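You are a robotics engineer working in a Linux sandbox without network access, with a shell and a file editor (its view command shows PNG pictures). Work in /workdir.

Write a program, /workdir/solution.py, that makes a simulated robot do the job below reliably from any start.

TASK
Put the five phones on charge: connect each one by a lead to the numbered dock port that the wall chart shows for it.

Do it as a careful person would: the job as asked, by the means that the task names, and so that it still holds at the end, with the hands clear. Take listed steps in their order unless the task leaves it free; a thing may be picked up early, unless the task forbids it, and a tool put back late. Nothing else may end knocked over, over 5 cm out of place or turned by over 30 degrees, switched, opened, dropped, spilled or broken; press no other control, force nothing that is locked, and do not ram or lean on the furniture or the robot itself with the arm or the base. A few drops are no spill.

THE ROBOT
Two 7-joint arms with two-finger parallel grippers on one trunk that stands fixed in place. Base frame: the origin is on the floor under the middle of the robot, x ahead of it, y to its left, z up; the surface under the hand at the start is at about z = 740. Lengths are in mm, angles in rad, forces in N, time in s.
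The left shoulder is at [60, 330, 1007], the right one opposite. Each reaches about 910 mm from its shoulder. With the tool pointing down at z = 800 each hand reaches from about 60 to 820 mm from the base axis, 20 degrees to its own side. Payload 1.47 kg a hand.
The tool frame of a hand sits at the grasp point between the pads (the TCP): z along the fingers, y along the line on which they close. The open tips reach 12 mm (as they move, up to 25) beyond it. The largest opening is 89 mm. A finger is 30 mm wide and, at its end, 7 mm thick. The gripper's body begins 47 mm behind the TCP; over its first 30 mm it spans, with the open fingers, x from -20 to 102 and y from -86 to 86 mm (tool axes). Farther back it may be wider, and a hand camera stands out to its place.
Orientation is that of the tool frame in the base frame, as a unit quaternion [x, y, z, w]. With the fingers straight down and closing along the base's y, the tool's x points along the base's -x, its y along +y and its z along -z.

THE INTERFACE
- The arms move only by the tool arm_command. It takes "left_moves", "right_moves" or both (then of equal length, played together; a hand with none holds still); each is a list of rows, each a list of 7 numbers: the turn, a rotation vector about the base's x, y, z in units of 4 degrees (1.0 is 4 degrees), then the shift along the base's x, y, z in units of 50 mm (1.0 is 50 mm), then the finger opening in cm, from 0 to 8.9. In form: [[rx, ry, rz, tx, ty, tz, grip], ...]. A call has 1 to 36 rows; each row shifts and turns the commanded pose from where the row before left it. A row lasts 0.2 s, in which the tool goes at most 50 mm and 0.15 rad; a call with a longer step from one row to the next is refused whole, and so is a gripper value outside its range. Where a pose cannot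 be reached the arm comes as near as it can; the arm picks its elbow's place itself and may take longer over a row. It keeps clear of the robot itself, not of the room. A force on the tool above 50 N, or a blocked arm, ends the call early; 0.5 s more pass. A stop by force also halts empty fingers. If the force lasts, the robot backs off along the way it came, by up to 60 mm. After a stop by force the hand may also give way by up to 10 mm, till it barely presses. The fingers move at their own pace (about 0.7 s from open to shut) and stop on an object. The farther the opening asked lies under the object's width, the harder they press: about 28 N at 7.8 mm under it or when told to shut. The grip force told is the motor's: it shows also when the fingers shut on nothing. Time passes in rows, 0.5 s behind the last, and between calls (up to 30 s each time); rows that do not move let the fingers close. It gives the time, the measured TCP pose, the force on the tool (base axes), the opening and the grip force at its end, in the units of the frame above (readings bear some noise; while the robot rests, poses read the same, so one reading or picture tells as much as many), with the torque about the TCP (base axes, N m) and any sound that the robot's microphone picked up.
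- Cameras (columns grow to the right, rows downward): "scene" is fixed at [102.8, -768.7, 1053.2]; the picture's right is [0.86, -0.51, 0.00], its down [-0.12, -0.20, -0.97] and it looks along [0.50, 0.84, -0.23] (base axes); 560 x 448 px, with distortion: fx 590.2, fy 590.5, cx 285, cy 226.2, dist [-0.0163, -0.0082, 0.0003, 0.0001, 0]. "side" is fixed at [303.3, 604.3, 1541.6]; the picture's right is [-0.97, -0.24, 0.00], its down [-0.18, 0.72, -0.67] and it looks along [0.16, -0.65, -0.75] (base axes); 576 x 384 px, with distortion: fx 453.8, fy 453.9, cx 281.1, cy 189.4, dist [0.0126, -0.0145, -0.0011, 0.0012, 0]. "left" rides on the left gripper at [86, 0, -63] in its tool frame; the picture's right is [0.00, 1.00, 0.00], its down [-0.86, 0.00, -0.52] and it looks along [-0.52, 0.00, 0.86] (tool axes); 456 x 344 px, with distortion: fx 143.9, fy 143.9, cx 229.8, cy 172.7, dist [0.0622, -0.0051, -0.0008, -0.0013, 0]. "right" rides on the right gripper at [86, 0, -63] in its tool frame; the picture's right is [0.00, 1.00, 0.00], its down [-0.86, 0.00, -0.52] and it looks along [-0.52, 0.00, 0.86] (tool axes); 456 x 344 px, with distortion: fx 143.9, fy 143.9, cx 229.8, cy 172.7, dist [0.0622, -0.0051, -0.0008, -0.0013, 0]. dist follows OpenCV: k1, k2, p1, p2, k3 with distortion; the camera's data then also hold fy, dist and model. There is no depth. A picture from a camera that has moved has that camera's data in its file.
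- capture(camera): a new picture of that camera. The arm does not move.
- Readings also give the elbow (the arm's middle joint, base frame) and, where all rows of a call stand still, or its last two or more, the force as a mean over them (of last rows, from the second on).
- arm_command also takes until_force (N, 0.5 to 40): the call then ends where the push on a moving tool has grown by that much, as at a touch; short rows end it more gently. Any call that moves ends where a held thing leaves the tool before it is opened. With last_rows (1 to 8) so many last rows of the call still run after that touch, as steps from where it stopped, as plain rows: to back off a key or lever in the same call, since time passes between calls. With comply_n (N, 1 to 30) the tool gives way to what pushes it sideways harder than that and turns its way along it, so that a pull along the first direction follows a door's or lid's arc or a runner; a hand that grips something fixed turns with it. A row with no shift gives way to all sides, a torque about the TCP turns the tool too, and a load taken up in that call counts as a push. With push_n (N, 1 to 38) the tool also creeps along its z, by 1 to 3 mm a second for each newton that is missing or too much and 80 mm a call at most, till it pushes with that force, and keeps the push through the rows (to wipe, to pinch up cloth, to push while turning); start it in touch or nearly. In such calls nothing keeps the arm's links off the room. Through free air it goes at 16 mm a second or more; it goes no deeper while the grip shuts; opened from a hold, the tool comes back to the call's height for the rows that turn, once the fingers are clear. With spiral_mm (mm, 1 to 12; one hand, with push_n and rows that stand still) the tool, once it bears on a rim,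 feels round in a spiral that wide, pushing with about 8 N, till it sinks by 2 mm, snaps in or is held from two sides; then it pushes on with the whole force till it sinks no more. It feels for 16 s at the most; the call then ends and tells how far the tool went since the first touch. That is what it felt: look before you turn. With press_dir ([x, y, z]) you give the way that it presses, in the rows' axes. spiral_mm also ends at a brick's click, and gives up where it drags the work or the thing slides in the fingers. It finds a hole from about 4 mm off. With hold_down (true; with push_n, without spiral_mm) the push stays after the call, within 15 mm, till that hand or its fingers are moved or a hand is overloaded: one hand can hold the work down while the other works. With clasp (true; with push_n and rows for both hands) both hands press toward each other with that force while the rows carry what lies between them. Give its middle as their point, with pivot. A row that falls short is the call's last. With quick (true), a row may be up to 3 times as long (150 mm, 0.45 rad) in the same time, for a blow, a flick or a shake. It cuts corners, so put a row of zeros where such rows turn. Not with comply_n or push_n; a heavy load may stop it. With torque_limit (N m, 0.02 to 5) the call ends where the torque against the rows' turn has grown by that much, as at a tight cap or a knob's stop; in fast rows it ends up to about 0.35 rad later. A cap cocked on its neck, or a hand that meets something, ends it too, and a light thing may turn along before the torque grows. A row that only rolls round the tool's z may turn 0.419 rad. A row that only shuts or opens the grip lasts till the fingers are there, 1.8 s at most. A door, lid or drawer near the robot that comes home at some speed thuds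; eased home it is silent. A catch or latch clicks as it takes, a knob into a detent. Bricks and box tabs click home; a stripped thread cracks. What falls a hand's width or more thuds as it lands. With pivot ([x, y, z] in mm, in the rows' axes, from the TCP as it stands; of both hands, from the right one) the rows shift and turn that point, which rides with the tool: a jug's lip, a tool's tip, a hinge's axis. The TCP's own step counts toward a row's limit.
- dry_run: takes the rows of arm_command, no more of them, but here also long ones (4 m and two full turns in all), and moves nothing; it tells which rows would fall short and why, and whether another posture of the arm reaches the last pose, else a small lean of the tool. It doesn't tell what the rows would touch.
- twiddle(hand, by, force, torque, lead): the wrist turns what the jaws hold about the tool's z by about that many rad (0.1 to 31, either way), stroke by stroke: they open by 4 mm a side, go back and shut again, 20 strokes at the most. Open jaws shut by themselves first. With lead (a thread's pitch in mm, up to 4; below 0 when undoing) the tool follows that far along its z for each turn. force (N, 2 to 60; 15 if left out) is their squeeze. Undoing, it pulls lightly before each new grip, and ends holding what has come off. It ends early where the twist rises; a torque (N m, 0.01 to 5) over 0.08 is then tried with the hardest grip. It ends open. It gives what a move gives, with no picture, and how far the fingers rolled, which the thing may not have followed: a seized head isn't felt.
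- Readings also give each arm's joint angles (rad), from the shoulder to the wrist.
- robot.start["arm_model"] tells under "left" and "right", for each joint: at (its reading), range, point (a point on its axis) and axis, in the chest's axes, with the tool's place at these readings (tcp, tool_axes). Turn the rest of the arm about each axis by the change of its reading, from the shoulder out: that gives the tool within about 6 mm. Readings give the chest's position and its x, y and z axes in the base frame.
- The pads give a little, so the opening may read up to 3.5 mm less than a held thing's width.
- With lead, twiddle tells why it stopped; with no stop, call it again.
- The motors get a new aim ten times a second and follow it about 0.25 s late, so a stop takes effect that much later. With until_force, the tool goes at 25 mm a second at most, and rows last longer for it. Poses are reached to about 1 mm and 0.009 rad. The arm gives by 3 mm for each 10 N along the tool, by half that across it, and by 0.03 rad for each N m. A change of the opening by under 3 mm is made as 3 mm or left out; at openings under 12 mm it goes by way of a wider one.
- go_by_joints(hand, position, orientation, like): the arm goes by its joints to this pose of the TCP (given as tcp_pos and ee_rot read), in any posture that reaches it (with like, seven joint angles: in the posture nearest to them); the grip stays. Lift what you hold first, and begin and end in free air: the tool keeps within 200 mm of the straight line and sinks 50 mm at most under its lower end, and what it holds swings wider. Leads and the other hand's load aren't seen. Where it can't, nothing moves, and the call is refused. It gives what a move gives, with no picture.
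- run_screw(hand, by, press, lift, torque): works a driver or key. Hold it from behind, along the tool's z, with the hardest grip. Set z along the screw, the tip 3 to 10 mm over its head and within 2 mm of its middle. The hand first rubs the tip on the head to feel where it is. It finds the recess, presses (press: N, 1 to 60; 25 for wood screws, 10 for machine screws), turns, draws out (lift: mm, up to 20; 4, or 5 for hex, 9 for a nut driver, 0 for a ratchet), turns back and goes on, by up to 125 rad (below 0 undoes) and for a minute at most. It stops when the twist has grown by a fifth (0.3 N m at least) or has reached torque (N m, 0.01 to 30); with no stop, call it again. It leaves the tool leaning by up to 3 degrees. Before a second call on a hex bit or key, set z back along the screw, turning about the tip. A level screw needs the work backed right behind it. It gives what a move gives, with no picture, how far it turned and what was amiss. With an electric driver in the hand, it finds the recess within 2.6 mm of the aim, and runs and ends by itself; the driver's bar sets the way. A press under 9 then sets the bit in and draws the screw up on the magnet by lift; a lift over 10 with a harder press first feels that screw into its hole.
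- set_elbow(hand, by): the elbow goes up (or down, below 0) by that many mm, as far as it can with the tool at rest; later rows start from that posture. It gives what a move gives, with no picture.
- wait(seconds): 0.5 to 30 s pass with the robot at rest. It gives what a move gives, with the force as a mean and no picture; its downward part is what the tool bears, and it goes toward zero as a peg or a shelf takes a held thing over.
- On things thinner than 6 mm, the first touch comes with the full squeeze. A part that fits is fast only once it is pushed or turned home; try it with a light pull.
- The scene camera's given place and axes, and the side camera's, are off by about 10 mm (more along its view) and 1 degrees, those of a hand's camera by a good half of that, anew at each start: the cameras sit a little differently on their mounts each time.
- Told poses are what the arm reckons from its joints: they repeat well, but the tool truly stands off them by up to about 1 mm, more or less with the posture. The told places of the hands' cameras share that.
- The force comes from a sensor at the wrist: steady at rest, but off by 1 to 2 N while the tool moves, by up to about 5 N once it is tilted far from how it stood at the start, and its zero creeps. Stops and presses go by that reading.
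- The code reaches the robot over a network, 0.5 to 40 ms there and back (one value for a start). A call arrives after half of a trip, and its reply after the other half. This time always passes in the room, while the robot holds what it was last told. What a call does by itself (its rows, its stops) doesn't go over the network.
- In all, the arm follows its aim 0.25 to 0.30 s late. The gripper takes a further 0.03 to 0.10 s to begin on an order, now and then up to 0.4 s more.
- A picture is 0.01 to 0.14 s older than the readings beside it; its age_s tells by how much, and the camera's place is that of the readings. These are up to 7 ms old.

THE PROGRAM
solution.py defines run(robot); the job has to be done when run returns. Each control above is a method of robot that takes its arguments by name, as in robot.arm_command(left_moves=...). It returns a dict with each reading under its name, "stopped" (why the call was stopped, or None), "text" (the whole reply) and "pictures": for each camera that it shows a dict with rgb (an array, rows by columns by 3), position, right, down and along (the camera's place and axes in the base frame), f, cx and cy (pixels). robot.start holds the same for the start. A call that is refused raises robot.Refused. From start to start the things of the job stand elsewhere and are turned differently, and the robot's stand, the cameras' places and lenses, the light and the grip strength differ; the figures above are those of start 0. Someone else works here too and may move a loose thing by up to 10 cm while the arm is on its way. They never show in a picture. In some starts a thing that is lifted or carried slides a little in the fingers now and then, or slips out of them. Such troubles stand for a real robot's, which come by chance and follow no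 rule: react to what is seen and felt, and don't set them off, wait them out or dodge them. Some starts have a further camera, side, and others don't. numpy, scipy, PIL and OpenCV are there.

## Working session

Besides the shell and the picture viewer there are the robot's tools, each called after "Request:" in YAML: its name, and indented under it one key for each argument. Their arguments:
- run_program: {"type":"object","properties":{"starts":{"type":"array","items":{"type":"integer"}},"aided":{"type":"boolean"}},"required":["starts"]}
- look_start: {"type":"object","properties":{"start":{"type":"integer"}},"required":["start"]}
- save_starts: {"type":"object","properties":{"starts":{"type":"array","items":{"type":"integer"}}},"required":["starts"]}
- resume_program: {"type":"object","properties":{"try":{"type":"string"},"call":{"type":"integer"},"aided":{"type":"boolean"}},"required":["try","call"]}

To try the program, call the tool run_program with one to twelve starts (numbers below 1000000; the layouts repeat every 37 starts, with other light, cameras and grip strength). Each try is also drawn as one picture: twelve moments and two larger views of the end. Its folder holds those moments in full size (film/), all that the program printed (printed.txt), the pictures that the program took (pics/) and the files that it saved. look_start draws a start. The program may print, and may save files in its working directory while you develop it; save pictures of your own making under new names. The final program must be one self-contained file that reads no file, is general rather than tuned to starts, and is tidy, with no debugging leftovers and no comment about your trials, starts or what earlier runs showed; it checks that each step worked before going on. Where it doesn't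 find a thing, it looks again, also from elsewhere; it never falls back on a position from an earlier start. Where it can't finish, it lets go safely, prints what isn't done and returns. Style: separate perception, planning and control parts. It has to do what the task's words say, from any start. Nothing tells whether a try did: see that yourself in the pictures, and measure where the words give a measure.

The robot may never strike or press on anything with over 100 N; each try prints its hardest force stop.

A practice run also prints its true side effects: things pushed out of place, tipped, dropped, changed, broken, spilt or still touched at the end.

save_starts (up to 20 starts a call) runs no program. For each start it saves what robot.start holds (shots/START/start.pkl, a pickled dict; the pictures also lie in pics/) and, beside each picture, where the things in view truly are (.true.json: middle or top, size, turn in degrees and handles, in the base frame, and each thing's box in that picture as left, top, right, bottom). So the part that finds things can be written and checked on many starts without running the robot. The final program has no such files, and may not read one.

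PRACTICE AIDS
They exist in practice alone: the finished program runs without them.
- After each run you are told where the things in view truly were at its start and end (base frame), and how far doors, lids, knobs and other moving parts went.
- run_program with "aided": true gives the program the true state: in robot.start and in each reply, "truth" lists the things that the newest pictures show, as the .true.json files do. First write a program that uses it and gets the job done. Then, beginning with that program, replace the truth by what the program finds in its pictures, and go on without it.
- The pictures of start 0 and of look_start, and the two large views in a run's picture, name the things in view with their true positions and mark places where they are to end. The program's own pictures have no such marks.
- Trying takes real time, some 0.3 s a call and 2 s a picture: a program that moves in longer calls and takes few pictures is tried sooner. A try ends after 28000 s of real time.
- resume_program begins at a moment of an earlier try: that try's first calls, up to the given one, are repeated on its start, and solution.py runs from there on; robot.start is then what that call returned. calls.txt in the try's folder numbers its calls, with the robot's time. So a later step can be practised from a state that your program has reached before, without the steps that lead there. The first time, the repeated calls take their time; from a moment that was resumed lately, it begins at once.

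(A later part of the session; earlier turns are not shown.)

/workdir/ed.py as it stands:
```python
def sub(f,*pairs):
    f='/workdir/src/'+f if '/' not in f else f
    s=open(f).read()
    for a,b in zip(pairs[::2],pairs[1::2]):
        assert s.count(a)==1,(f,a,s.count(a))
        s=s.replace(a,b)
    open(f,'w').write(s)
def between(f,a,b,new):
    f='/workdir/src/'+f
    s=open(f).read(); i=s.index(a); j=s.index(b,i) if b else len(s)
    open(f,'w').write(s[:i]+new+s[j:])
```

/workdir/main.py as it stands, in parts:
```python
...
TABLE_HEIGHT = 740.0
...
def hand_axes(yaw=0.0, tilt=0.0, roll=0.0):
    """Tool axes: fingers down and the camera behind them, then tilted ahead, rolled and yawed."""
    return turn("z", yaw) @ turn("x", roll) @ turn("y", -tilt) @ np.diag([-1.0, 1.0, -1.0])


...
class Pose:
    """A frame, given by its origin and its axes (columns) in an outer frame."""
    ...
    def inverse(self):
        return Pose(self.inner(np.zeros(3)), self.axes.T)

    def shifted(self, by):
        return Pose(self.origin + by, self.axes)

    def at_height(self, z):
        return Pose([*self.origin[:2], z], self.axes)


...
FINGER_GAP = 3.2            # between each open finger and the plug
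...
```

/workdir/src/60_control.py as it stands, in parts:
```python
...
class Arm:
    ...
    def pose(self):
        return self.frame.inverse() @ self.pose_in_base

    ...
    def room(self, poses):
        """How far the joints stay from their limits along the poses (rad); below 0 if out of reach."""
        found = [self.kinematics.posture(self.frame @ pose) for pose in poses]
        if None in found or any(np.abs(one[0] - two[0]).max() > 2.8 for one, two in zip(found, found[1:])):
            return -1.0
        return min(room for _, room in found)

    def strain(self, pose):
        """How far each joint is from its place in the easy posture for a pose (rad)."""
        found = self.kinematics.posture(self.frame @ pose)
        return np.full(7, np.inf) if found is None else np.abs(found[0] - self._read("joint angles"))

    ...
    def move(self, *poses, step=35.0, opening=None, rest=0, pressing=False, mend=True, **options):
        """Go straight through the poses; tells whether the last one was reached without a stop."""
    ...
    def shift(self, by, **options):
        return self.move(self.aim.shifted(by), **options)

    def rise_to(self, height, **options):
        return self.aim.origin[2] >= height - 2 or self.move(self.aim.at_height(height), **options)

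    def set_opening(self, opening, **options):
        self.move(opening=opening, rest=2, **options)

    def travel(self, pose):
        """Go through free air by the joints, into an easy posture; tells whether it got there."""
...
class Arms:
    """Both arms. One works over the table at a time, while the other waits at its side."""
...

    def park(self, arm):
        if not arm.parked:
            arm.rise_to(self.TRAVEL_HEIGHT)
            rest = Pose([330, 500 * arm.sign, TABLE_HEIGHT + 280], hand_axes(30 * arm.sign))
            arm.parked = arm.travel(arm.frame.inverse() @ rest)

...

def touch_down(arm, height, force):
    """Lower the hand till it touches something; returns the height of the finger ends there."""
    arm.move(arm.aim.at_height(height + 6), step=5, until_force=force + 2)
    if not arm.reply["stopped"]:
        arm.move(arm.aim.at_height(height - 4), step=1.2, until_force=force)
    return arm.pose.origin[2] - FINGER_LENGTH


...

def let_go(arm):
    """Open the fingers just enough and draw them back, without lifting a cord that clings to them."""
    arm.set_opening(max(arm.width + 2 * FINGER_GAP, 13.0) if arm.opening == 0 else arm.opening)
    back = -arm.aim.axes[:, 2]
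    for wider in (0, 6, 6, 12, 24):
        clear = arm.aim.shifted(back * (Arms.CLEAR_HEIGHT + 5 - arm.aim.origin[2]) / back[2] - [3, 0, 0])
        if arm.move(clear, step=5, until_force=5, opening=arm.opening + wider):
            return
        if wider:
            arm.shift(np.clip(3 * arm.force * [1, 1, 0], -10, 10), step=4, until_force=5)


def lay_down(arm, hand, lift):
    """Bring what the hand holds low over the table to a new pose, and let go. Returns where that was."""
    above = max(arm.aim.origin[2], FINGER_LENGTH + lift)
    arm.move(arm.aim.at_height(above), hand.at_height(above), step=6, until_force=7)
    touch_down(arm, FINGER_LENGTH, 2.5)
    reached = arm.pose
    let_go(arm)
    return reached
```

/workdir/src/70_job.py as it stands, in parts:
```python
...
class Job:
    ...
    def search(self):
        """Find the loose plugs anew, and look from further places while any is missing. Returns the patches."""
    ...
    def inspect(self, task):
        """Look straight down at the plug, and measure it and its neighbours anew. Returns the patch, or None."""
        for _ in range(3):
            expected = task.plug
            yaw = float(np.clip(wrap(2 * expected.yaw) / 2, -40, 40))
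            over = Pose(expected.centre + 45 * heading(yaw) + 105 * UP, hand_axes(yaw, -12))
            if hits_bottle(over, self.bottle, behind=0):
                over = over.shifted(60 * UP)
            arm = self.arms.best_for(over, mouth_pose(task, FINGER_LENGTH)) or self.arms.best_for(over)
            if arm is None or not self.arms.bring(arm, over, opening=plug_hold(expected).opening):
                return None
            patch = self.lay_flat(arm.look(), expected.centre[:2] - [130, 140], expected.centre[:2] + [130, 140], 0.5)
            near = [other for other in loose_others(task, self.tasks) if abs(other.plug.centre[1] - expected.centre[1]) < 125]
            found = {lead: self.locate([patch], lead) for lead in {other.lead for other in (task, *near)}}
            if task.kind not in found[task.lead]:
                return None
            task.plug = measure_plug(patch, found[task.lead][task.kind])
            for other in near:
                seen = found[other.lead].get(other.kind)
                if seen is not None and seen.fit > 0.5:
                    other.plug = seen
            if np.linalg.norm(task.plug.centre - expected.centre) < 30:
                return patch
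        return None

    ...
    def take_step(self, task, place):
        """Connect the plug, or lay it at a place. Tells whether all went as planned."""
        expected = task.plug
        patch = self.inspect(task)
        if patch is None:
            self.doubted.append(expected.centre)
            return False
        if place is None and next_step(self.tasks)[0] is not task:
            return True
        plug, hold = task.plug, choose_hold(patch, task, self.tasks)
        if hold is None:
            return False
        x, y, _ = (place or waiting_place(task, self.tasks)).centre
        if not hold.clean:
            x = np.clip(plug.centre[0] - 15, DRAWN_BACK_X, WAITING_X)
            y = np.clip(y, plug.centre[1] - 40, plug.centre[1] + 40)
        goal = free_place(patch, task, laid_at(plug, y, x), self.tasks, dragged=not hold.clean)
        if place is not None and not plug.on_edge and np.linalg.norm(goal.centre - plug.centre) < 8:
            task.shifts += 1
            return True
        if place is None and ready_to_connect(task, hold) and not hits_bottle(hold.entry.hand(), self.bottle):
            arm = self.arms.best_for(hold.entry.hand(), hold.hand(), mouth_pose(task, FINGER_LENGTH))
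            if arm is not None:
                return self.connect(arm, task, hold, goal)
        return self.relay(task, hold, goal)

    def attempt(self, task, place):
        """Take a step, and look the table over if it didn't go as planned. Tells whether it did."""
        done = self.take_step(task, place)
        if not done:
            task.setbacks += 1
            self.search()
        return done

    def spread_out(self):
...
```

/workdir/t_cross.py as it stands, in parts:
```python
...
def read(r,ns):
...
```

```bash
cd /workdir && f=runs/027_start169/log.txt; n=$(grep -n "INSPECT False" $f | head -1 | cut -d: -f1); sed -n "$((n-8)),$((n+6))p" $f | cut -c1-200; echo; grep -n -B4 -A4 "#729 " $f | cut -c1-260; echo; grep -n -B9 -A3 "#331 " runs/027_start180/log.txt | cut -c1-200; echo;  grep -n -B4 -A4 "#691 " runs/027_start195/log.txt | cut -c1-260
```

```text
   #291 arm l t539 [539.2, 23.8, 769.6] [0.3, 0.2, 0.0] F [-0.3, -0.4, 0.2] w 12.5 q -2.1 
   #292 arm l t541 [539.8, 23.8, 766.3] [0.3, 0.1, 0.0] F [-0.3, -0.4, 0.4] w 12.5 q -2.1 TOUCH
   #293 arm l t542 [539.7, 23.8, 766.3] [0.3, 0.2, 0.0] F [-0.22, -0.39, 0.34] w 18.5 q -2.1 
   #294 arm l t546 [536.2, 24.2, 845.0] [0.3, 0.1, 0.0] F [-0.1, -0.3, 0.7] w 18.5 q -2.2 
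STATE whS -70,260,0 | whW -74,312,6 | blS -72,154,20 | blW -120,212,34 | puS -54,-15,0 | puW -104,88,18<pi | piS -72,-60,0 | piW -66,50,4 | grR -72,-157,4 | grW -72,-105,6
TASK pink lead's wide plug into port 5 [-110.    10.4    0. ]
   #295 arm l t547 [535.3, 24.0, 939.6] [0.3, 0.1, 0.0] F [-0.2, -0.8, 0.1] w 18.5 q -2.3 
   #296 go_ l t550 [329.5, 500.2, 1019.8] [30.0, 0.2, 0.1] F [-0.1, -0.6, 0.2] w 18.5 q [-2.3, 1.2, 2.3, 2.3, -0.8, 1.8, -2.4] 
INSPECT False [-65.9  50.3] 4  0.73 err [0.7 0.8] 0 [740.0, 749.0]
   #297 go_ r t553 [558.3, -166.0, 939.9] [0.2, 15.1, -0.2] F [-0.8, -0.5, 0.2] w 22.1 q [-0.5, 0.7, 1.1, 1.5, -0.4, 1.5, -2.5] 
   #298 arm r t554 [558.0, -165.9, 874.6] [0.2, 15.1, -0.1] F [-0.1, -0.4, 0.3] w 22.1 q -2.5 
   #299 shot 48 right survey
   #300 arm r t556 [556.9, -25.2, 874.6] [0.2, 15.1, -0.1] F [-0.4, -0.4, 0.4] w 22.1 q -2.3 
   #301 shot 49 right survey
   #302 arm r t557 [557.0, -25.2, 939.5] [0.3, 14.9, -0.1] F [-0.5, -0.3, -0.5] w 22.1 q -2.3 

911-JOINT black wide [0.2 0.2] 0.0 0.7
912-   #727 arm r t1318 [650.4, -13.6, 849.9] [0.2, 11.9, 0.0] F [0.0, -0.5, 0.4] w 22.1 q -2.6 
913-   #728 shot 126 right look_at_joint
914-JOINT pink slim [0.2 0. ] 0.0 0.69
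915:   #729 arm r t1319 [650.6, -13.8, 849.9] [0.1, 11.9, 0.0] F [-0.1, -0.4, 0.5] w 22.1 q -2.6 right hand out of reach, approached as far as the arm can: row 1 (row 1: the arm is stretched; short by 30.0 mm and 0.0 rad)
916-   #730 go_ r t1323 [330.3, -500.4, 1020.5] [-29.8, 0.1, -0.0] F [0.0, -0.5, 0.3] w 22.1 q [-2.3, 1.2, 2.3, 2.3, -0.8, 1.8, -2.4] 
917-   #731 go_ l t1326 [637.9, 69.3, 939.4] [0.1, 12.2, -0.1] F [0.1, -0.2, 0.9] w 12.9 q [0.0, 1.0, 0.9, 0.8, -0.6, 1.8, -2.5] 
918-   #732 arm l t1328 [638.2, 69.5, 849.0] [-0.0, 12.2, -0.1] F [0.0, -0.3, 0.5] w 12.9 q -2.4 
919-   #733 shot 127 left look_at_joint

407-   #323 arm l t596 [459.7, 159.7, 770.5] [69.3, 0.1, -0.1] F [-0.2, -1.1, -0.6] w 22.4 q -1.0 
408-   #324 arm l t598 [460.0, 159.9, 765.1] [69.3, 0.1, -0.1] F [0.0, -0.8, -0.2] w 22.4 q -1.0 TOUCH
409-   #325 arm l t598 [459.6, 159.5, 765.7] [69.3, 0.1, -0.1] F [0.1, -0.9, -0.8] w 22.4 q -1.0 
410-   #326 arm l t600 [459.6, 159.6, 765.7] [69.3, 0.1, -0.1] F [-0.11, -0.76, -0.71] w 16.0 q -1.0 
411-RELAY to [-72. 104.   0.]   rest 0.1 width 16.0 crowding 0 run [0. 0.]
412-   #327 arm l t603 [469.6, 192.2, 782.5] [0.0, -0.1, 0.0] F [-0.2, -1.1, -1.0] w 16.0 q -2.2 
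413-   #328 arm l t604 [469.4, 192.6, 770.1] [0.1, -0.1, -0.0] F [-0.2, -1.1, -1.0] w 16.0 q -2.2 
414-   #329 arm l t606 [469.3, 192.5, 766.1] [0.1, -0.1, -0.0] F [-0.2, -1.3, -0.5] w 16.0 q -2.2 TOUCH
415-   #330 arm l t608 [469.3, 192.4, 766.2] [0.2, -0.1, -0.0] F [-0.09, -1.31, -0.47] w 18.9 q -2.2 
416:   #331 arm l t612 [466.2, 192.1, 844.1] [0.2, -0.2, -0.0] F [0.1, -0.7, -0.9] w 22.4 q -2.3 heard: thud
417-STATE whS -58,253,-16 | whW -43,306,-16 | blS -74,155,2 | blW -124,210,-2 | puS -50,63,74<pi WRONG(array([-45.9,  65.3,   4.8]), 78.0) | puW -72,104,-0<pi WRONG(array([-61.7,  95.4,   4.8]), 34.0)
418-TASK purple lead's slim plug into phone 3 from the left None
419-   #332 arm l t614 [530.3, 180.7, 844.3] [40.4, 12.1, 0.2] F [-0.2, -1.1, -0.8] w 18.4 q -1.8 

876-   #689 arm l t1313 [574.8, -165.4, 781.7] [0.2, -0.2, -0.1] F [0.3, -1.5, 0.29] w 22.0 q -2.2 
877-   #690 arm l t1316 [572.3, -166.0, 845.0] [0.2, -0.2, -0.1] F [-0.3, -0.9, 0.5] w 22.0 q -2.2 
878-STATE blS -113,254,26 | blW -72,315,14
879-TASK black lead's slim plug into phone 1 from the left None
880:   #691 arm l t1317 [571.1, -164.6, 898.0] [0.2, -0.2, -0.5] F [-0.2, -0.7, 0.6] w 22.0 q -2.3 left hand out of reach, approached as far as the arm can: row 2 (row 2: the arm is stretched; short by 11.0 mm and 0.0 rad)
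881-   #692 go_ l t1320 [524.5, 212.3, 940.6] [26.2, 11.8, 0.1] F [-0.3, -0.5, 0.1] w 22.0 q [-0.9, 0.5, 1.3, 1.9, -0.4, 1.3, -2.2] 
882-   #693 arm l t1321 [524.7, 211.9, 845.4] [26.1, 11.9, 0.1] F [0.0, -0.9, 0.3] w 18.0 q -2.1 
883-   #694 shot 93 left inspect
884-INSPECT True [-111.7  254.8] 25  0.71 err [0.2 0.5] 0 [740.0, 748.0]
```

```bash
cd /workdir && cat > e1.py <<'E'
from ed import *
between('60_control.py','    def park(self, arm):','def touch_down(','''    def _above(self, arm, pose):
        """A pose at travelling height over this one, drawn back towards the robot if the arm needs that."""
        above = pose.at_height(max(pose.origin[2], self.TRAVEL_HEIGHT))
        choices = [above.shifted([-back, 0, 0]) for back in (0, 40, 80)]
        return next((choice for choice in choices if arm.room([choice.shifted([15, 0, 15])]) > 0), choices[-1])

    def _lift(self, arm):
        arm.rise_to(self.CLEAR_HEIGHT)
        if arm.aim.origin[2] < self.TRAVEL_HEIGHT - 2:
            arm.move(self._above(arm, arm.aim))

    def park(self, arm):
        if not arm.parked:
            self._lift(arm)
            rest = Pose([330, 500 * arm.sign, TABLE_HEIGHT + 280], hand_axes(30 * arm.sign))
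            arm.parked = arm.travel(arm.frame.inverse() @ rest)

    def bring(self, arm, pose, opening=None):
        """Take an empty hand to a pose over the table; tells whether it got there."""
        self.park(self.right if arm is self.left else self.left)
        if not arm.parked:
            arm.rise_to(self.CLEAR_HEIGHT)
            if arm.strain(pose).max() < 1.3 and arm.move(pose, opening=opening, rest=1):
                return True
            self._lift(arm)
        arm.parked = False
        return arm.travel(self._above(arm, pose)) and arm.move(pose, opening=opening, rest=1)


''')
between('60_control.py','def let_go(','def lay_down(','''def let_go(arm):
    """Open the fingers just enough and draw them back, without lifting a plug or a cord that clings to them."""
    arm.set_opening(max(arm.width + 2 * FINGER_GAP, 13.0) if arm.opening == 0 else arm.opening)
    back = -arm.aim.axes[:, 2]
    arm.shift(9 * back, step=5, until_force=5)
    for retry, wider in enumerate((8, 6, 6, 12, 24)):
        clear = arm.aim.shifted(back * (Arms.CLEAR_HEIGHT + 5 - arm.aim.origin[2]) / back[2] - [3, 0, 0])
        if arm.move(clear, step=5, until_force=5, opening=arm.opening + wider):
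            return
        if retry:
            arm.shift(np.clip(3 * arm.force * [1, 1, 0], -10, 10), step=4, until_force=5)


''')
sub('70_job.py','''            if task.kind not in found[task.lead]:
                return None
''','''            if task.kind not in found[task.lead]:
                self.doubted.append(expected.centre)
                return None
''','''        expected = task.plug
        patch = self.inspect(task)
        if patch is None:
            self.doubted.append(expected.centre)
            return False
''','''        patch = self.inspect(task)
        if patch is None:
            return False
''','''        if not done:
            task.setbacks += 1
            self.search()
        return done
''','''        task.setbacks += not done
        if not done or task.joined and any(other.lost for other in self.tasks):
            self.search()
        return done
''')
E
python e1.py && python mk.py dbg wrap && cat > ok.py <<'E'
# final-state check from the last truth that the run's pictures held
import sys,glob,re
for d in sorted(glob.glob('/workdir/runs/'+sys.argv[1])):
    t=open(d+'/log.txt').read()
    print(d.split('/')[-1], int(d.split('start')[1])%37, 'NOTDONE' if 'Not done' in t or 'Trace' in t else '', {k:len(re.findall(k,t)) for k in ('thud','pop','passed its limit','out of reach','left the tool','REFUSED','PRESS','PUSH ','SWAP FAILED') if re.search(k,t)})
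E
python ok.py '02[4-7]*' | grep -v "{}"; grep -h "JOINT" runs/027*/log.txt | awk '{print $2,$3,$4,$5,$6,$7}' | tr -d '[]' | awk '{k=$1" "$2; n[k]++; s[k]+=$3; if($3>m[k])m[k]=$3; y=$5<0?-$5:$5; if(y>my[k])my[k]=y} END{for(k in n)print k,n[k],s[k]/n[k],m[k],my[k]}'; grep -h PRESS runs/027*/log.txt
```

```text
024_start112 1  {'out of reach': 1}
024_start114 3  {'out of reach': 2, 'left the tool': 1}
024_start115 4  {'out of reach': 2}
024_start123 12  {'out of reach': 1}
024_start124 13  {'REFUSED': 1}
024_start125 14  {'out of reach': 1, 'REFUSED': 1}
025_start127 16  {'out of reach': 1, 'PRESS': 1}
025_start128 17  {'PRESS': 2}
025_start131 20  {'passed its limit': 1, 'PRESS': 1}
025_start133 22  {'PRESS': 2}
025_start134 23  {'PRESS': 1}
025_start153 5  {'PRESS': 2}
026_start176 28  {'REFUSED': 1}
027_start169 21  {'out of reach': 1, 'SWAP FAILED': 1}
027_start172 24  {'PRESS': 1}
027_start180 32  {'thud': 1}
027_start195 10  {'out of reach': 1}
black wide 14 0.321429 1.5 2.0
purple slim 14 0.4 1.2 10.0
black slim 14 -1.02143  2.0
pink wide 13 1.08462 1.5 2
white wide 14 1.43571 2.2 
white slim 14 0.392857 2. 2.0
grey wide 15 0.86 unseen 2.0
purple wide 14 1.03571 1.2 4.0
grey round 14 0.835714 3.8 
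pink slim 14 0.835714 2.8 4
PRESS purple lead's slim plug into phone 4 from the left True (np.float64(0.6), 10.0)
```

Request:
run_program:
  starts: [222,223,225,226,227,228,229,230,231,233,234,235]
  aided: true

```text
start 222: the program ran to its end; ended at 1012 s after 587 calls; force stops 0; side effects: none; picture: runs/028_start222/film.png
truly, at the start (base frame, mm): white charging lead middle [311.0, 241.0, 743.0]; wide white plug middle [423.0, 270.0, 744.0], turned -85.0 degrees; slim white plug middle [426.0, 218.0, 744.0], turned -97.0 degrees; black charging lead middle [311.0, 187.0, 743.0]; wide black plug middle [427.0, 170.0, 744.0], turned -106.0 degrees; slim black plug middle [407.0, 120.0, 744.0], turned -110.0 degrees; purple charging lead middle [302.0, 41.0, 742.0]; wide purple plug middle [419.0, 25.0, 744.0], turned -111.0 degrees; slim purple plug middle [399.0, -26.0, 744.0], turned -111.0 degrees; pink charging lead middle [334.0, -109.0, 742.0]; wide pink plug middle [447.0, -76.0, 744.0], turned -87.0 degrees; slim pink plug middle [450.0, -130.0, 744.0], turned -87.0 degrees; grey charging lead middle [267.0, -177.0, 742.0]; wide grey plug middle [383.0, -153.0, 744.0], turned -91.0 degrees; round grey plug middle [385.0, -207.0, 744.0], turned -91.0 degrees; blue cased phone middle [582.0, 249.0, 789.0], turned -90.0 degrees
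truly, at the end (base frame, mm): white charging lead middle [392.0, 174.0, 760.0]; wide white plug middle [483.0, 93.0, 760.0], turned -90.0 degrees; slim white plug middle [487.0, 249.0, 789.0], turned -90.0 degrees; black charging lead middle [413.0, 18.0, 763.0]; wide black plug middle [484.0, -115.0, 760.0], turned -91.0 degrees; slim black plug middle [488.0, 145.0, 789.0], turned -89.0 degrees; purple charging lead middle [378.0, 115.0, 757.0]; wide purple plug middle [484.0, 197.0, 760.0], turned -90.0 degrees; slim purple plug middle [488.0, 41.0, 789.0], turned -90.0 degrees; pink charging lead middle [392.0, -119.0, 758.0]; wide pink plug middle [483.0, -218.0, 760.0], turned -93.0 degrees; slim pink plug middle [488.0, -63.0, 789.0], turned -90.0 degrees; grey charging lead middle [384.0, -111.0, 754.0]; wide grey plug middle [484.0, -11.0, 760.0], turned -89.0 degrees; round grey plug middle [491.0, -167.0, 789.0], turned -90.0 degrees; swab tube middle [262.0, 483.0, 780.0], turned -90.0 degrees

start 223: the program ran to its end; ended at 821 s after 467 calls; force stops 0; side effects: none; picture: runs/028_start223/film.png
truly, at the start (base frame, mm): white charging lead middle [323.0, 326.0, 742.0]; wide white plug middle [441.0, 325.0, 744.0], turned -103.0 degrees; slim white plug middle [428.0, 273.0, 744.0], turned -103.0 degrees; black charging lead middle [372.0, 242.0, 742.0]; wide black plug middle [492.0, 253.0, 744.0], turned -105.0 degrees; slim black plug middle [478.0, 200.0, 744.0], turned -105.0 degrees; purple charging lead middle [366.0, 115.0, 742.0]; wide purple plug middle [478.0, 150.0, 744.0], turned -86.0 degrees; slim purple plug middle [482.0, 97.0, 744.0], turned -86.0 degrees; pink charging lead middle [350.0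, 20.0, 742.0]; wide pink plug middle [467.0, 35.0, 744.0], turned -96.0 degrees; slim pink plug middle [461.0, -19.0, 744.0], turned -96.0 degrees; grey charging lead middle [354.0, -87.0, 742.0]; wide grey plug middle [471.0, -104.0, 744.0], turned -112.0 degrees; round grey plug middle [454.0, -156.0, 744.0], turned -112.0 degrees; blue cased phone middle [632.0, 349.0, 789.0], turned -90.0 degrees
truly, at the end (base frame, mm): white charging lead middle [442.0, 272.0, 760.0]; wide white plug middle [534.0, 193.0, 760.0], turned -90.0 degrees; slim white plug middle [537.0, 348.0, 789.0], turned -86.0 degrees; black charging lead middle [465.0, 117.0, 764.0]; wide black plug middle [534.0, -15.0, 760.0], turned -91.0 degrees; slim black plug middle [538.0, 245.0, 789.0], turned -90.0 degrees; purple charging lead middle [428.0, 214.0, 757.0]; wide purple plug middle [534.0, 297.0, 760.0], turned -90.0 degrees; slim purple plug middle [538.0, 141.0, 789.0], turned -90.0 degrees; pink charging lead middle [442.0, -20.0, 757.0]; wide pink plug middle [534.0, -119.0, 760.0], turned -92.0 degrees; slim pink plug middle [538.0, 37.0, 788.0], turned -91.0 degrees; grey charging lead middle [434.0, -12.0, 754.0]; wide grey plug middle [534.0, 88.0, 760.0], turned -88.0 degrees; round grey plug middle [542.0, -67.0, 789.0], turned -90.0 degrees; dust brush middle [312.0, 530.0, 784.0], turned -90.0 degrees

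start 225: the program ran to its end; ended at 1017 s after 576 calls; force stops 0; side effects: none; picture: runs/028_start225/film.png
truly, at the start (base frame, mm): white charging lead middle [298.0, 220.0, 743.0]; wide white plug middle [378.0, 293.0, 744.0], turned -66.0 degrees; slim white plug middle [421.0, 251.0, 744.0], turned -69.0 degrees; black charging lead middle [287.0, 164.0, 743.0]; wide black plug middle [403.0, 143.0, 744.0], turned -109.0 degrees; slim black plug middle [382.0, 95.0, 744.0], turned -116.0 degrees; purple charging lead middle [334.0, -29.0, 742.0]; wide purple plug middle [440.0, 23.0, 744.0], turned -77.0 degrees; slim purple plug middle [451.0, -30.0, 744.0], turned -77.0 degrees; pink charging lead middle [330.0, -132.0, 742.0]; wide pink plug middle [434.0, -76.0, 744.0], turned -75.0 degrees; slim pink plug middle [448.0, -128.0, 744.0], turned -75.0 degrees; grey charging lead middle [321.0, -250.0, 742.0]; wide grey plug middle [420.0, -187.0, 744.0], turned -71.0 degrees; round grey plug middle [442.0, -237.0, 744.0], turned -71.0 degrees; yellow cased phone middle [560.0, -167.0, 789.0], turned -90.0 degrees
truly, at the end (base frame, mm): white charging lead middle [393.0, 174.0, 759.0]; wide white plug middle [484.0, 93.0, 759.0], turned -90.0 degrees; slim white plug middle [488.0, 249.0, 789.0], turned -90.0 degrees; black charging lead middle [415.0, 18.0, 762.0]; wide black plug middle [484.0, -115.0, 760.0], turned -91.0 degrees; slim black plug middle [488.0, 145.0, 789.0], turned -90.0 degrees; purple charging lead middle [378.0, 114.0, 757.0]; wide purple plug middle [484.0, 197.0, 760.0], turned -90.0 degrees; slim purple plug middle [488.0, 41.0, 789.0], turned -90.0 degrees; pink charging lead middle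 [391.0, -122.0, 757.0]; wide pink plug middle [484.0, -219.0, 760.0], turned -90.0 degrees; slim pink plug middle [487.0, -63.0, 788.0], turned -90.0 degrees; grey charging lead middle [385.0, -112.0, 754.0]; wide grey plug middle [484.0, -11.0, 760.0], turned -89.0 degrees; round grey plug middle [491.0, -167.0, 789.0], turned -90.0 degrees; dust brush middle [262.0, 430.0, 784.0], turned -90.0 degrees

start 226: the program ran to its end; ended at 783 s after 446 calls; force stops 0; side effects: none; picture: runs/028_start226/film.png
truly, at the start (base frame, mm): white charging lead middle [374.0, 327.0, 742.0]; wide white plug middle [496.0, 331.0, 744.0], turned -123.0 degrees; slim white plug middle [467.0, 286.0, 744.0], turned -123.0 degrees; black charging lead middle [362.0, 181.0, 742.0]; wide black plug middle [478.0, 203.0, 744.0], turned -93.0 degrees; slim black plug middle [475.0, 149.0, 744.0], turned -93.0 degrees; purple charging lead middle [382.0, 40.0, 742.0]; wide purple plug middle [493.0, 78.0, 744.0], turned -84.0 degrees; slim purple plug middle [499.0, 24.0, 744.0], turned -84.0 degrees; pink charging lead middle [394.0, -64.0, 742.0]; wide pink plug middle [507.0, -29.0, 744.0], turned -86.0 degrees; slim pink plug middle [511.0, -83.0, 744.0], turned -86.0 degrees; grey charging lead middle [353.0, -181.0, 742.0]; wide grey plug middle [459.0, -130.0, 744.0], turned -78.0 degrees; round grey plug middle [474.0, -182.0, 744.0], turned -78.0 degrees; yellow cased phone middle [610.0, -117.0, 789.0], turned -90.0 degrees
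truly, at the end (base frame, mm): white charging lead middle [447.0, 229.0, 760.0]; wide white plug middle [534.0, 143.0, 760.0], turned -90.0 degrees; slim white plug middle [537.0, 298.0, 788.0], turned -89.0 degrees; black charging lead middle [464.0, 66.0, 763.0]; wide black plug middle [534.0, -65.0, 760.0], turned -91.0 degrees; slim black plug middle [537.0, 195.0, 789.0], turned -88.0 degrees; purple charging lead middle [428.0, 164.0, 757.0]; wide purple plug middle [534.0, 247.0, 760.0], turned -89.0 degrees; slim purple plug middle [538.0, 91.0, 789.0], turned -90.0 degrees; pink charging lead middle [442.0, -71.0, 758.0]; wide pink plug middle [534.0, -169.0, 760.0], turned -91.0 degrees; slim pink plug middle [538.0, -13.0, 789.0], turned -90.0 degrees; grey charging lead middle [434.0, -62.0, 754.0]; wide grey plug middle [533.0, 39.0, 760.0], turned -89.0 degrees; round grey plug middle [541.0, -117.0, 789.0], turned -90.0 degrees; swab tube middle [312.0, 533.0, 780.0], turned -90.0 degrees

start 227: the program ran to its end; ended at 1157 s after 660 calls; force stops 0; side effects: none; picture: runs/028_start227/film.png
truly, at the start (base frame, mm): white charging lead middle [362.0, 184.0, 743.0]; wide white plug middle [447.0, 263.0, 744.0], turned -61.0 degrees; slim white plug middle [476.0, 217.0, 744.0], turned -61.0 degrees; black charging lead middle [325.0, 125.0, 743.0]; wide black plug middle [444.0, 118.0, 744.0], turned -104.0 degrees; slim black plug middle [426.0, 68.0, 744.0], turned -109.0 degrees; purple charging lead middle [381.0, 7.0, 742.0]; wide purple plug middle [485.0, 63.0, 744.0], turned -75.0 degrees; slim purple plug middle [499.0, 11.0, 744.0], turned -75.0 degrees; pink charging lead middle [364.0, -124.0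, 742.0]; wide pink plug middle [468.0, -68.0, 744.0], turned -75.0 degrees; slim pink plug middle [482.0, -120.0, 744.0], turned -75.0 degrees; grey charging lead middle [355.0, -269.0, 742.0]; wide grey plug middle [458.0, -212.0, 744.0], turned -74.0 degrees; round grey plug middle [477.0, -263.0, 744.0], turned -74.0 degrees; blue cased phone middle [632.0, 249.0, 789.0], turned -90.0 degrees
truly, at the end (base frame, mm): white charging lead middle [442.0, 174.0, 759.0]; wide white plug middle [534.0, 93.0, 759.0], turned -90.0 degrees; slim white plug middle [537.0, 249.0, 789.0], turned -89.0 degrees; black charging lead middle [465.0, 17.0, 763.0]; wide black plug middle [534.0, -115.0, 760.0], turned -91.0 degrees; slim black plug middle [538.0, 145.0, 789.0], turned -89.0 degrees; purple charging lead middle [428.0, 115.0, 757.0]; wide purple plug middle [534.0, 197.0, 760.0], turned -90.0 degrees; slim purple plug middle [538.0, 41.0, 789.0], turned -90.0 degrees; pink charging lead middle [442.0, -120.0, 758.0]; wide pink plug middle [534.0, -218.0, 760.0], turned -90.0 degrees; slim pink plug middle [538.0, -62.0, 789.0], turned -90.0 degrees; grey charging lead middle [434.0, -110.0, 754.0]; wide grey plug middle [534.0, -11.0, 760.0], turned -90.0 degrees; round grey plug middle [541.0, -167.0, 789.0], turned -90.0 degrees; swab tube middle [312.0, 483.0, 780.0], turned -90.0 degrees

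start 228: the program ran to its end; ended at 1150 s after 670 calls; force stops 0; side effects: none; picture: runs/028_start228/film.png
truly, at the start (base frame, mm): white charging lead middle [308.0, 212.0, 742.0]; wide white plug middle [420.0, 248.0, 744.0], turned -86.0 degrees; slim white plug middle [424.0, 194.0, 744.0], turned -86.0 degrees; black charging lead middle [273.0, 111.0, 742.0]; wide black plug middle [389.0, 132.0, 744.0], turned -93.0 degrees; slim black plug middle [386.0, 78.0, 744.0], turned -93.0 degrees; purple charging lead middle [324.0, 50.0, 742.0]; wide purple plug middle [446.0, 57.0, 744.0], turned -114.0 degrees; slim purple plug middle [425.0, 7.0, 744.0], turned -114.0 degrees; pink charging lead middle [277.0, -140.0, 743.0]; wide pink plug middle [386.0, -79.0, 744.0], turned -69.0 degrees; slim pink plug middle [386.0, -134.0, 744.0], turned -70.0 degrees; grey charging lead middle [252.0, -208.0, 743.0]; wide grey plug middle [363.0, -180.0, 744.0], turned -92.0 degrees; round grey plug middle [373.0, -234.0, 744.0], turned -90.0 degrees; blue cased phone middle [582.0, 249.0, 789.0], turned -90.0 degrees
truly, at the end (base frame, mm): white charging lead middle [393.0, 172.0, 760.0]; wide white plug middle [484.0, 93.0, 760.0], turned -90.0 degrees; slim white plug middle [487.0, 249.0, 789.0], turned -89.0 degrees; black charging lead middle [415.0, 16.0, 765.0]; wide black plug middle [484.0, -115.0, 760.0], turned -90.0 degrees; slim black plug middle [488.0, 145.0, 789.0], turned -89.0 degrees; purple charging lead middle [380.0, 104.0, 757.0]; wide purple plug middle [484.0, 197.0, 760.0], turned -90.0 degrees; slim purple plug middle [488.0, 42.0, 789.0], turned -91.0 degrees; pink charging lead middle [395.0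, -141.0, 757.0]; wide pink plug middle [484.0, -219.0, 760.0], turned -90.0 degrees; slim pink plug middle [488.0, -63.0, 789.0], turned -90.0 degrees; grey charging lead middle [378.0, -92.0, 756.0]; wide grey plug middle [484.0, -11.0, 760.0], turned -90.0 degrees; round grey plug middle [491.0, -167.0, 789.0], turned -90.0 degrees; swab tube middle [262.0, 483.0, 780.0], turned -90.0 degrees

start 229: the program ran to its end; ended at 847 s after 504 calls; force stops 0; side effects: none; picture: runs/028_start229/film.png
truly, at the start (base frame, mm): white charging lead middle [325.0, 239.0, 742.0]; wide white plug middle [439.0, 267.0, 744.0], turned -89.0 degrees; slim white plug middle [439.0, 213.0, 744.0], turned -89.0 degrees; black charging lead middle [308.0, 100.0, 742.0]; wide black plug middle [411.0, 156.0, 744.0], turned -75.0 degrees; slim black plug middle [425.0, 104.0, 744.0], turned -75.0 degrees; purple charging lead middle [335.0, -2.0, 743.0]; wide purple plug middle [446.0, 23.0, 744.0], turned -84.0 degrees; slim purple plug middle [451.0, -3.0, 744.0], turned -83.0 degrees; pink charging lead middle [333.0, -69.0, 742.0]; wide pink plug middle [450.0, -67.0, 744.0], turned -96.0 degrees; slim pink plug middle [440.0, -119.0, 744.0], turned -102.0 degrees; grey charging lead middle [324.0, -151.0, 742.0]; wide grey plug middle [436.0, -188.0, 744.0], turned -121.0 degrees; round grey plug middle [411.0, -236.0, 744.0], turned -121.0 degrees; yellow cased phone middle [560.0, -167.0, 789.0], turned -90.0 degrees
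truly, at the end (base frame, mm): white charging lead middle [393.0, 175.0, 760.0]; wide white plug middle [484.0, 93.0, 760.0], turned -90.0 degrees; slim white plug middle [488.0, 249.0, 789.0], turned -90.0 degrees; black charging lead middle [416.0, 16.0, 765.0]; wide black plug middle [484.0, -115.0, 760.0], turned -90.0 degrees; slim black plug middle [488.0, 145.0, 788.0], turned -90.0 degrees; purple charging lead middle [378.0, 114.0, 757.0]; wide purple plug middle [484.0, 197.0, 760.0], turned -90.0 degrees; slim purple plug middle [488.0, 41.0, 789.0], turned -90.0 degrees; pink charging lead middle [392.0, -121.0, 758.0]; wide pink plug middle [483.0, -218.0, 760.0], turned -91.0 degrees; slim pink plug middle [488.0, -63.0, 789.0], turned -90.0 degrees; grey charging lead middle [384.0, -113.0, 754.0]; wide grey plug middle [483.0, -12.0, 760.0], turned -86.0 degrees; round grey plug middle [491.0, -167.0, 789.0], turned -90.0 degrees; white caddy middle [447.0, 467.0, 753.0], turned -90.0 degrees

start 230: the program ran to its end; ended at 1094 s after 606 calls; force stops 0; side effects: none; picture: runs/028_start230/film.png
truly, at the start (base frame, mm): white charging lead middle [353.0, 249.0, 742.0]; wide white plug middle [463.0, 290.0, 744.0], turned -83.0 degrees; slim white plug middle [470.0, 236.0, 744.0], turned -83.0 degrees; black charging lead middle [387.0, 121.0, 742.0]; wide black plug middle [486.0, 185.0, 744.0], turned -70.0 degrees; slim black plug middle [504.0, 134.0, 744.0], turned -70.0 degrees; purple charging lead middle [360.0, 26.0, 743.0]; wide purple plug middle [472.0, 74.0, 744.0], turned -76.0 degrees; slim purple plug middle [470.0, 27.0, 744.0], turned -77.0 degrees; pink charging lead middle [329.0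, -37.0, 743.0]; wide pink plug middle [442.0, -22.0, 744.0], turned -96.0 degrees; slim pink plug middle [445.0, -72.0, 744.0], turned -94.0 degrees; grey charging lead middle [358.0, -123.0, 742.0]; wide grey plug middle [475.0, -131.0, 744.0], turned -107.0 degrees; round grey plug middle [463.0, -184.0, 744.0], turned -107.0 degrees; screen spray middle [312.0, 367.0, 793.0], turned -90.0 degrees
truly, at the end (base frame, mm): white charging lead middle [443.0, 224.0, 760.0]; wide white plug middle [534.0, 143.0, 760.0], turned -90.0 degrees; slim white plug middle [538.0, 299.0, 789.0], turned -90.0 degrees; black charging lead middle [466.0, 67.0, 765.0]; wide black plug middle [534.0, -65.0, 760.0], turned -91.0 degrees; slim black plug middle [538.0, 195.0, 789.0], turned -89.0 degrees; purple charging lead middle [428.0, 164.0, 757.0]; wide purple plug middle [534.0, 247.0, 760.0], turned -89.0 degrees; slim purple plug middle [538.0, 91.0, 789.0], turned -90.0 degrees; pink charging lead middle [443.0, -69.0, 758.0]; wide pink plug middle [533.0, -169.0, 760.0], turned -91.0 degrees; slim pink plug middle [538.0, -13.0, 789.0], turned -90.0 degrees; grey charging lead middle [434.0, -61.0, 753.0]; wide grey plug middle [534.0, 39.0, 760.0], turned -90.0 degrees; round grey plug middle [541.0, -117.0, 789.0], turned -90.0 degrees; swab tube middle [312.0, 533.0, 780.0], turned -90.0 degrees

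start 231: the program ran to its end; ended at 832 s after 462 calls; force stops 0; side effects: none; picture: runs/028_start231/film.png
truly, at the start (base frame, mm): white charging lead middle [415.0, 230.0, 742.0]; wide white plug middle [531.0, 250.0, 744.0], turned -93.0 degrees; slim white plug middle [528.0, 196.0, 744.0], turned -93.0 degrees; black charging lead middle [381.0, 137.0, 742.0]; wide black plug middle [496.0, 117.0, 744.0], turned -113.0 degrees; slim black plug middle [475.0, 67.0, 744.0], turned -113.0 degrees; purple charging lead middle [436.0, 29.0, 742.0]; wide purple plug middle [554.0, 26.0, 744.0], turned -105.0 degrees; slim purple plug middle [540.0, -26.0, 744.0], turned -105.0 degrees; pink charging lead middle [382.0, -63.0, 742.0]; wide pink plug middle [499.0, -78.0, 744.0], turned -111.0 degrees; slim pink plug middle [480.0, -129.0, 744.0], turned -111.0 degrees; grey charging lead middle [369.0, -263.0, 742.0]; wide grey plug middle [457.0, -184.0, 744.0], turned -61.0 degrees; round grey plug middle [486.0, -230.0, 744.0], turned -61.0 degrees; screen spray middle [362.0, 317.0, 793.0], turned -90.0 degrees
truly, at the end (base frame, mm): white charging lead middle [493.0, 174.0, 760.0]; wide white plug middle [584.0, 93.0, 760.0], turned -90.0 degrees; slim white plug middle [588.0, 249.0, 789.0], turned -90.0 degrees; black charging lead middle [513.0, 17.0, 763.0]; wide black plug middle [584.0, -115.0, 760.0], turned -90.0 degrees; slim black plug middle [588.0, 145.0, 789.0], turned -89.0 degrees; purple charging lead middle [477.0, 115.0, 757.0]; wide purple plug middle [584.0, 197.0, 760.0], turned -90.0 degrees; slim purple plug middle [587.0, 41.0, 789.0], turned -91.0 degrees; pink charging lead middle [492.0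, -118.0, 758.0]; wide pink plug middle [583.0, -218.0, 760.0], turned -94.0 degrees; slim pink plug middle [588.0, -62.0, 789.0], turned -90.0 degrees; grey charging lead middle [484.0, -111.0, 754.0]; wide grey plug middle [583.0, -11.0, 760.0], turned -89.0 degrees; round grey plug middle [592.0, -167.0, 789.0], turned -90.0 degrees; swab tube middle [362.0, 483.0, 780.0], turned -90.0 degrees

start 233: the program ran to its end; ended at 788 s after 449 calls; force stops 0; side effects: none; picture: runs/028_start233/film.png
truly, at the start (base frame, mm): white charging lead middle [265.0, 270.0, 742.0]; wide white plug middle [385.0, 271.0, 744.0], turned -108.0 degrees; slim white plug middle [368.0, 220.0, 744.0], turned -108.0 degrees; black charging lead middle [317.0, 95.0, 742.0]; wide black plug middle [426.0, 138.0, 744.0], turned -82.0 degrees; slim black plug middle [435.0, 85.0, 744.0], turned -82.0 degrees; purple charging lead middle [322.0, 20.0, 742.0]; wide purple plug middle [439.0, 31.0, 744.0], turned -98.0 degrees; slim purple plug middle [431.0, -23.0, 744.0], turned -98.0 degrees; pink charging lead middle [333.0, -140.0, 742.0]; wide pink plug middle [430.0, -74.0, 744.0], turned -69.0 degrees; slim pink plug middle [450.0, -124.0, 744.0], turned -69.0 degrees; grey charging lead middle [319.0, -271.0, 742.0]; wide grey plug middle [425.0, -219.0, 744.0], turned -77.0 degrees; round grey plug middle [441.0, -271.0, 744.0], turned -77.0 degrees; red cased phone middle [582.0, 145.0, 789.0], turned -90.0 degrees
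truly, at the end (base frame, mm): white charging lead middle [393.0, 174.0, 760.0]; wide white plug middle [484.0, 93.0, 760.0], turned -90.0 degrees; slim white plug middle [487.0, 249.0, 789.0], turned -89.0 degrees; black charging lead middle [414.0, 17.0, 763.0]; wide black plug middle [484.0, -115.0, 760.0], turned -90.0 degrees; slim black plug middle [488.0, 145.0, 789.0], turned -89.0 degrees; purple charging lead middle [377.0, 116.0, 757.0]; wide purple plug middle [484.0, 197.0, 760.0], turned -90.0 degrees; slim purple plug middle [487.0, 41.0, 788.0], turned -92.0 degrees; pink charging lead middle [392.0, -119.0, 758.0]; wide pink plug middle [483.0, -218.0, 760.0], turned -92.0 degrees; slim pink plug middle [488.0, -63.0, 789.0], turned -90.0 degrees; grey charging lead middle [384.0, -112.0, 754.0]; wide grey plug middle [484.0, -11.0, 760.0], turned -89.0 degrees; round grey plug middle [492.0, -167.0, 789.0], turned -90.0 degrees; swab tube middle [262.0, 483.0, 780.0], turned -90.0 degrees

start 234: the program ran to its end; ended at 985 s after 562 calls; force stops 0; side effects: none; picture: runs/028_start234/film.png
truly, at the start (base frame, mm): white charging lead middle [272.0, 315.0, 742.0]; wide white plug middle [390.0, 321.0, 744.0], turned -100.0 degrees; slim white plug middle [380.0, 268.0, 744.0], turned -100.0 degrees; black charging lead middle [282.0, 190.0, 742.0]; wide black plug middle [397.0, 209.0, 744.0], turned -94.0 degrees; slim black plug middle [394.0, 156.0, 744.0], turned -94.0 degrees; purple charging lead middle [300.0, 34.0, 742.0]; wide purple plug middle [404.0, 89.0, 744.0], turned -76.0 degrees; slim purple plug middle [418.0, 37.0, 744.0], turned -76.0 degrees; pink charging lead middle [324.0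, -67.0, 742.0]; wide pink plug middle [437.0, -35.0, 744.0], turned -88.0 degrees; slim pink plug middle [440.0, -89.0, 744.0], turned -88.0 degrees; grey charging lead middle [272.0, -161.0, 742.0]; wide grey plug middle [381.0, -118.0, 744.0], turned -82.0 degrees; round grey plug middle [393.0, -171.0, 744.0], turned -82.0 degrees; yellow cased phone middle [560.0, -117.0, 789.0], turned -90.0 degrees
truly, at the end (base frame, mm): white charging lead middle [393.0, 223.0, 760.0]; wide white plug middle [484.0, 143.0, 760.0], turned -90.0 degrees; slim white plug middle [487.0, 299.0, 789.0], turned -89.0 degrees; black charging lead middle [419.0, 67.0, 760.0]; wide black plug middle [484.0, -65.0, 760.0], turned -91.0 degrees; slim black plug middle [488.0, 195.0, 789.0], turned -89.0 degrees; purple charging lead middle [377.0, 161.0, 756.0]; wide purple plug middle [483.0, 246.0, 760.0], turned -87.0 degrees; slim purple plug middle [488.0, 91.0, 789.0], turned -90.0 degrees; pink charging lead middle [393.0, -71.0, 758.0]; wide pink plug middle [484.0, -169.0, 760.0], turned -91.0 degrees; slim pink plug middle [488.0, -13.0, 789.0], turned -90.0 degrees; grey charging lead middle [384.0, -62.0, 753.0]; wide grey plug middle [484.0, 38.0, 760.0], turned -88.0 degrees; round grey plug middle [490.0, -117.0, 789.0], turned -90.0 degrees; swab tube middle [262.0, 533.0, 780.0], turned -90.0 degrees

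start 235: the program ran to its end; ended at 1006 s after 562 calls; force stops 0; side effects: none; picture: runs/028_start235/film.png
truly, at the start (base frame, mm): white charging lead middle [429.0, 227.0, 742.0]; wide white plug middle [539.0, 267.0, 744.0], turned -83.0 degrees; slim white plug middle [546.0, 214.0, 744.0], turned -83.0 degrees; black charging lead middle [414.0, 106.0, 742.0]; wide black plug middle [529.0, 85.0, 744.0], turned -114.0 degrees; slim black plug middle [508.0, 36.0, 744.0], turned -114.0 degrees; purple charging lead middle [413.0, -73.0, 742.0]; wide purple plug middle [517.0, -18.0, 744.0], turned -76.0 degrees; slim purple plug middle [531.0, -71.0, 744.0], turned -76.0 degrees; pink charging lead middle [387.0, -165.0, 743.0]; wide pink plug middle [499.0, -124.0, 744.0], turned -82.0 degrees; slim pink plug middle [502.0, -177.0, 744.0], turned -86.0 degrees; grey charging lead middle [371.0, -235.0, 743.0]; wide grey plug middle [487.0, -230.0, 744.0], turned -96.0 degrees; round grey plug middle [484.0, -284.0, 744.0], turned -101.0 degrees; screen spray middle [362.0, 267.0, 793.0], turned -90.0 degrees
truly, at the end (base frame, mm): white charging lead middle [493.0, 124.0, 760.0]; wide white plug middle [584.0, 43.0, 760.0], turned -90.0 degrees; slim white plug middle [588.0, 199.0, 789.0], turned -90.0 degrees; black charging lead middle [513.0, -33.0, 763.0]; wide black plug middle [584.0, -165.0, 760.0], turned -90.0 degrees; slim black plug middle [588.0, 95.0, 789.0], turned -90.0 degrees; purple charging lead middle [478.0, 64.0, 757.0]; wide purple plug middle [584.0, 147.0, 760.0], turned -90.0 degrees; slim purple plug middle [588.0, -9.0, 789.0], turned -90.0 degrees; pink charging lead middle [492.0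, -169.0, 758.0]; wide pink plug middle [583.0, -268.0, 760.0], turned -91.0 degrees; slim pink plug middle [588.0, -113.0, 789.0], turned -90.0 degrees; grey charging lead middle [484.0, -161.0, 753.0]; wide grey plug middle [584.0, -61.0, 760.0], turned -90.0 degrees; round grey plug middle [590.0, -217.0, 789.0], turned -90.0 degrees; dust brush middle [362.0, 380.0, 784.0], turned -90.0 degrees
```

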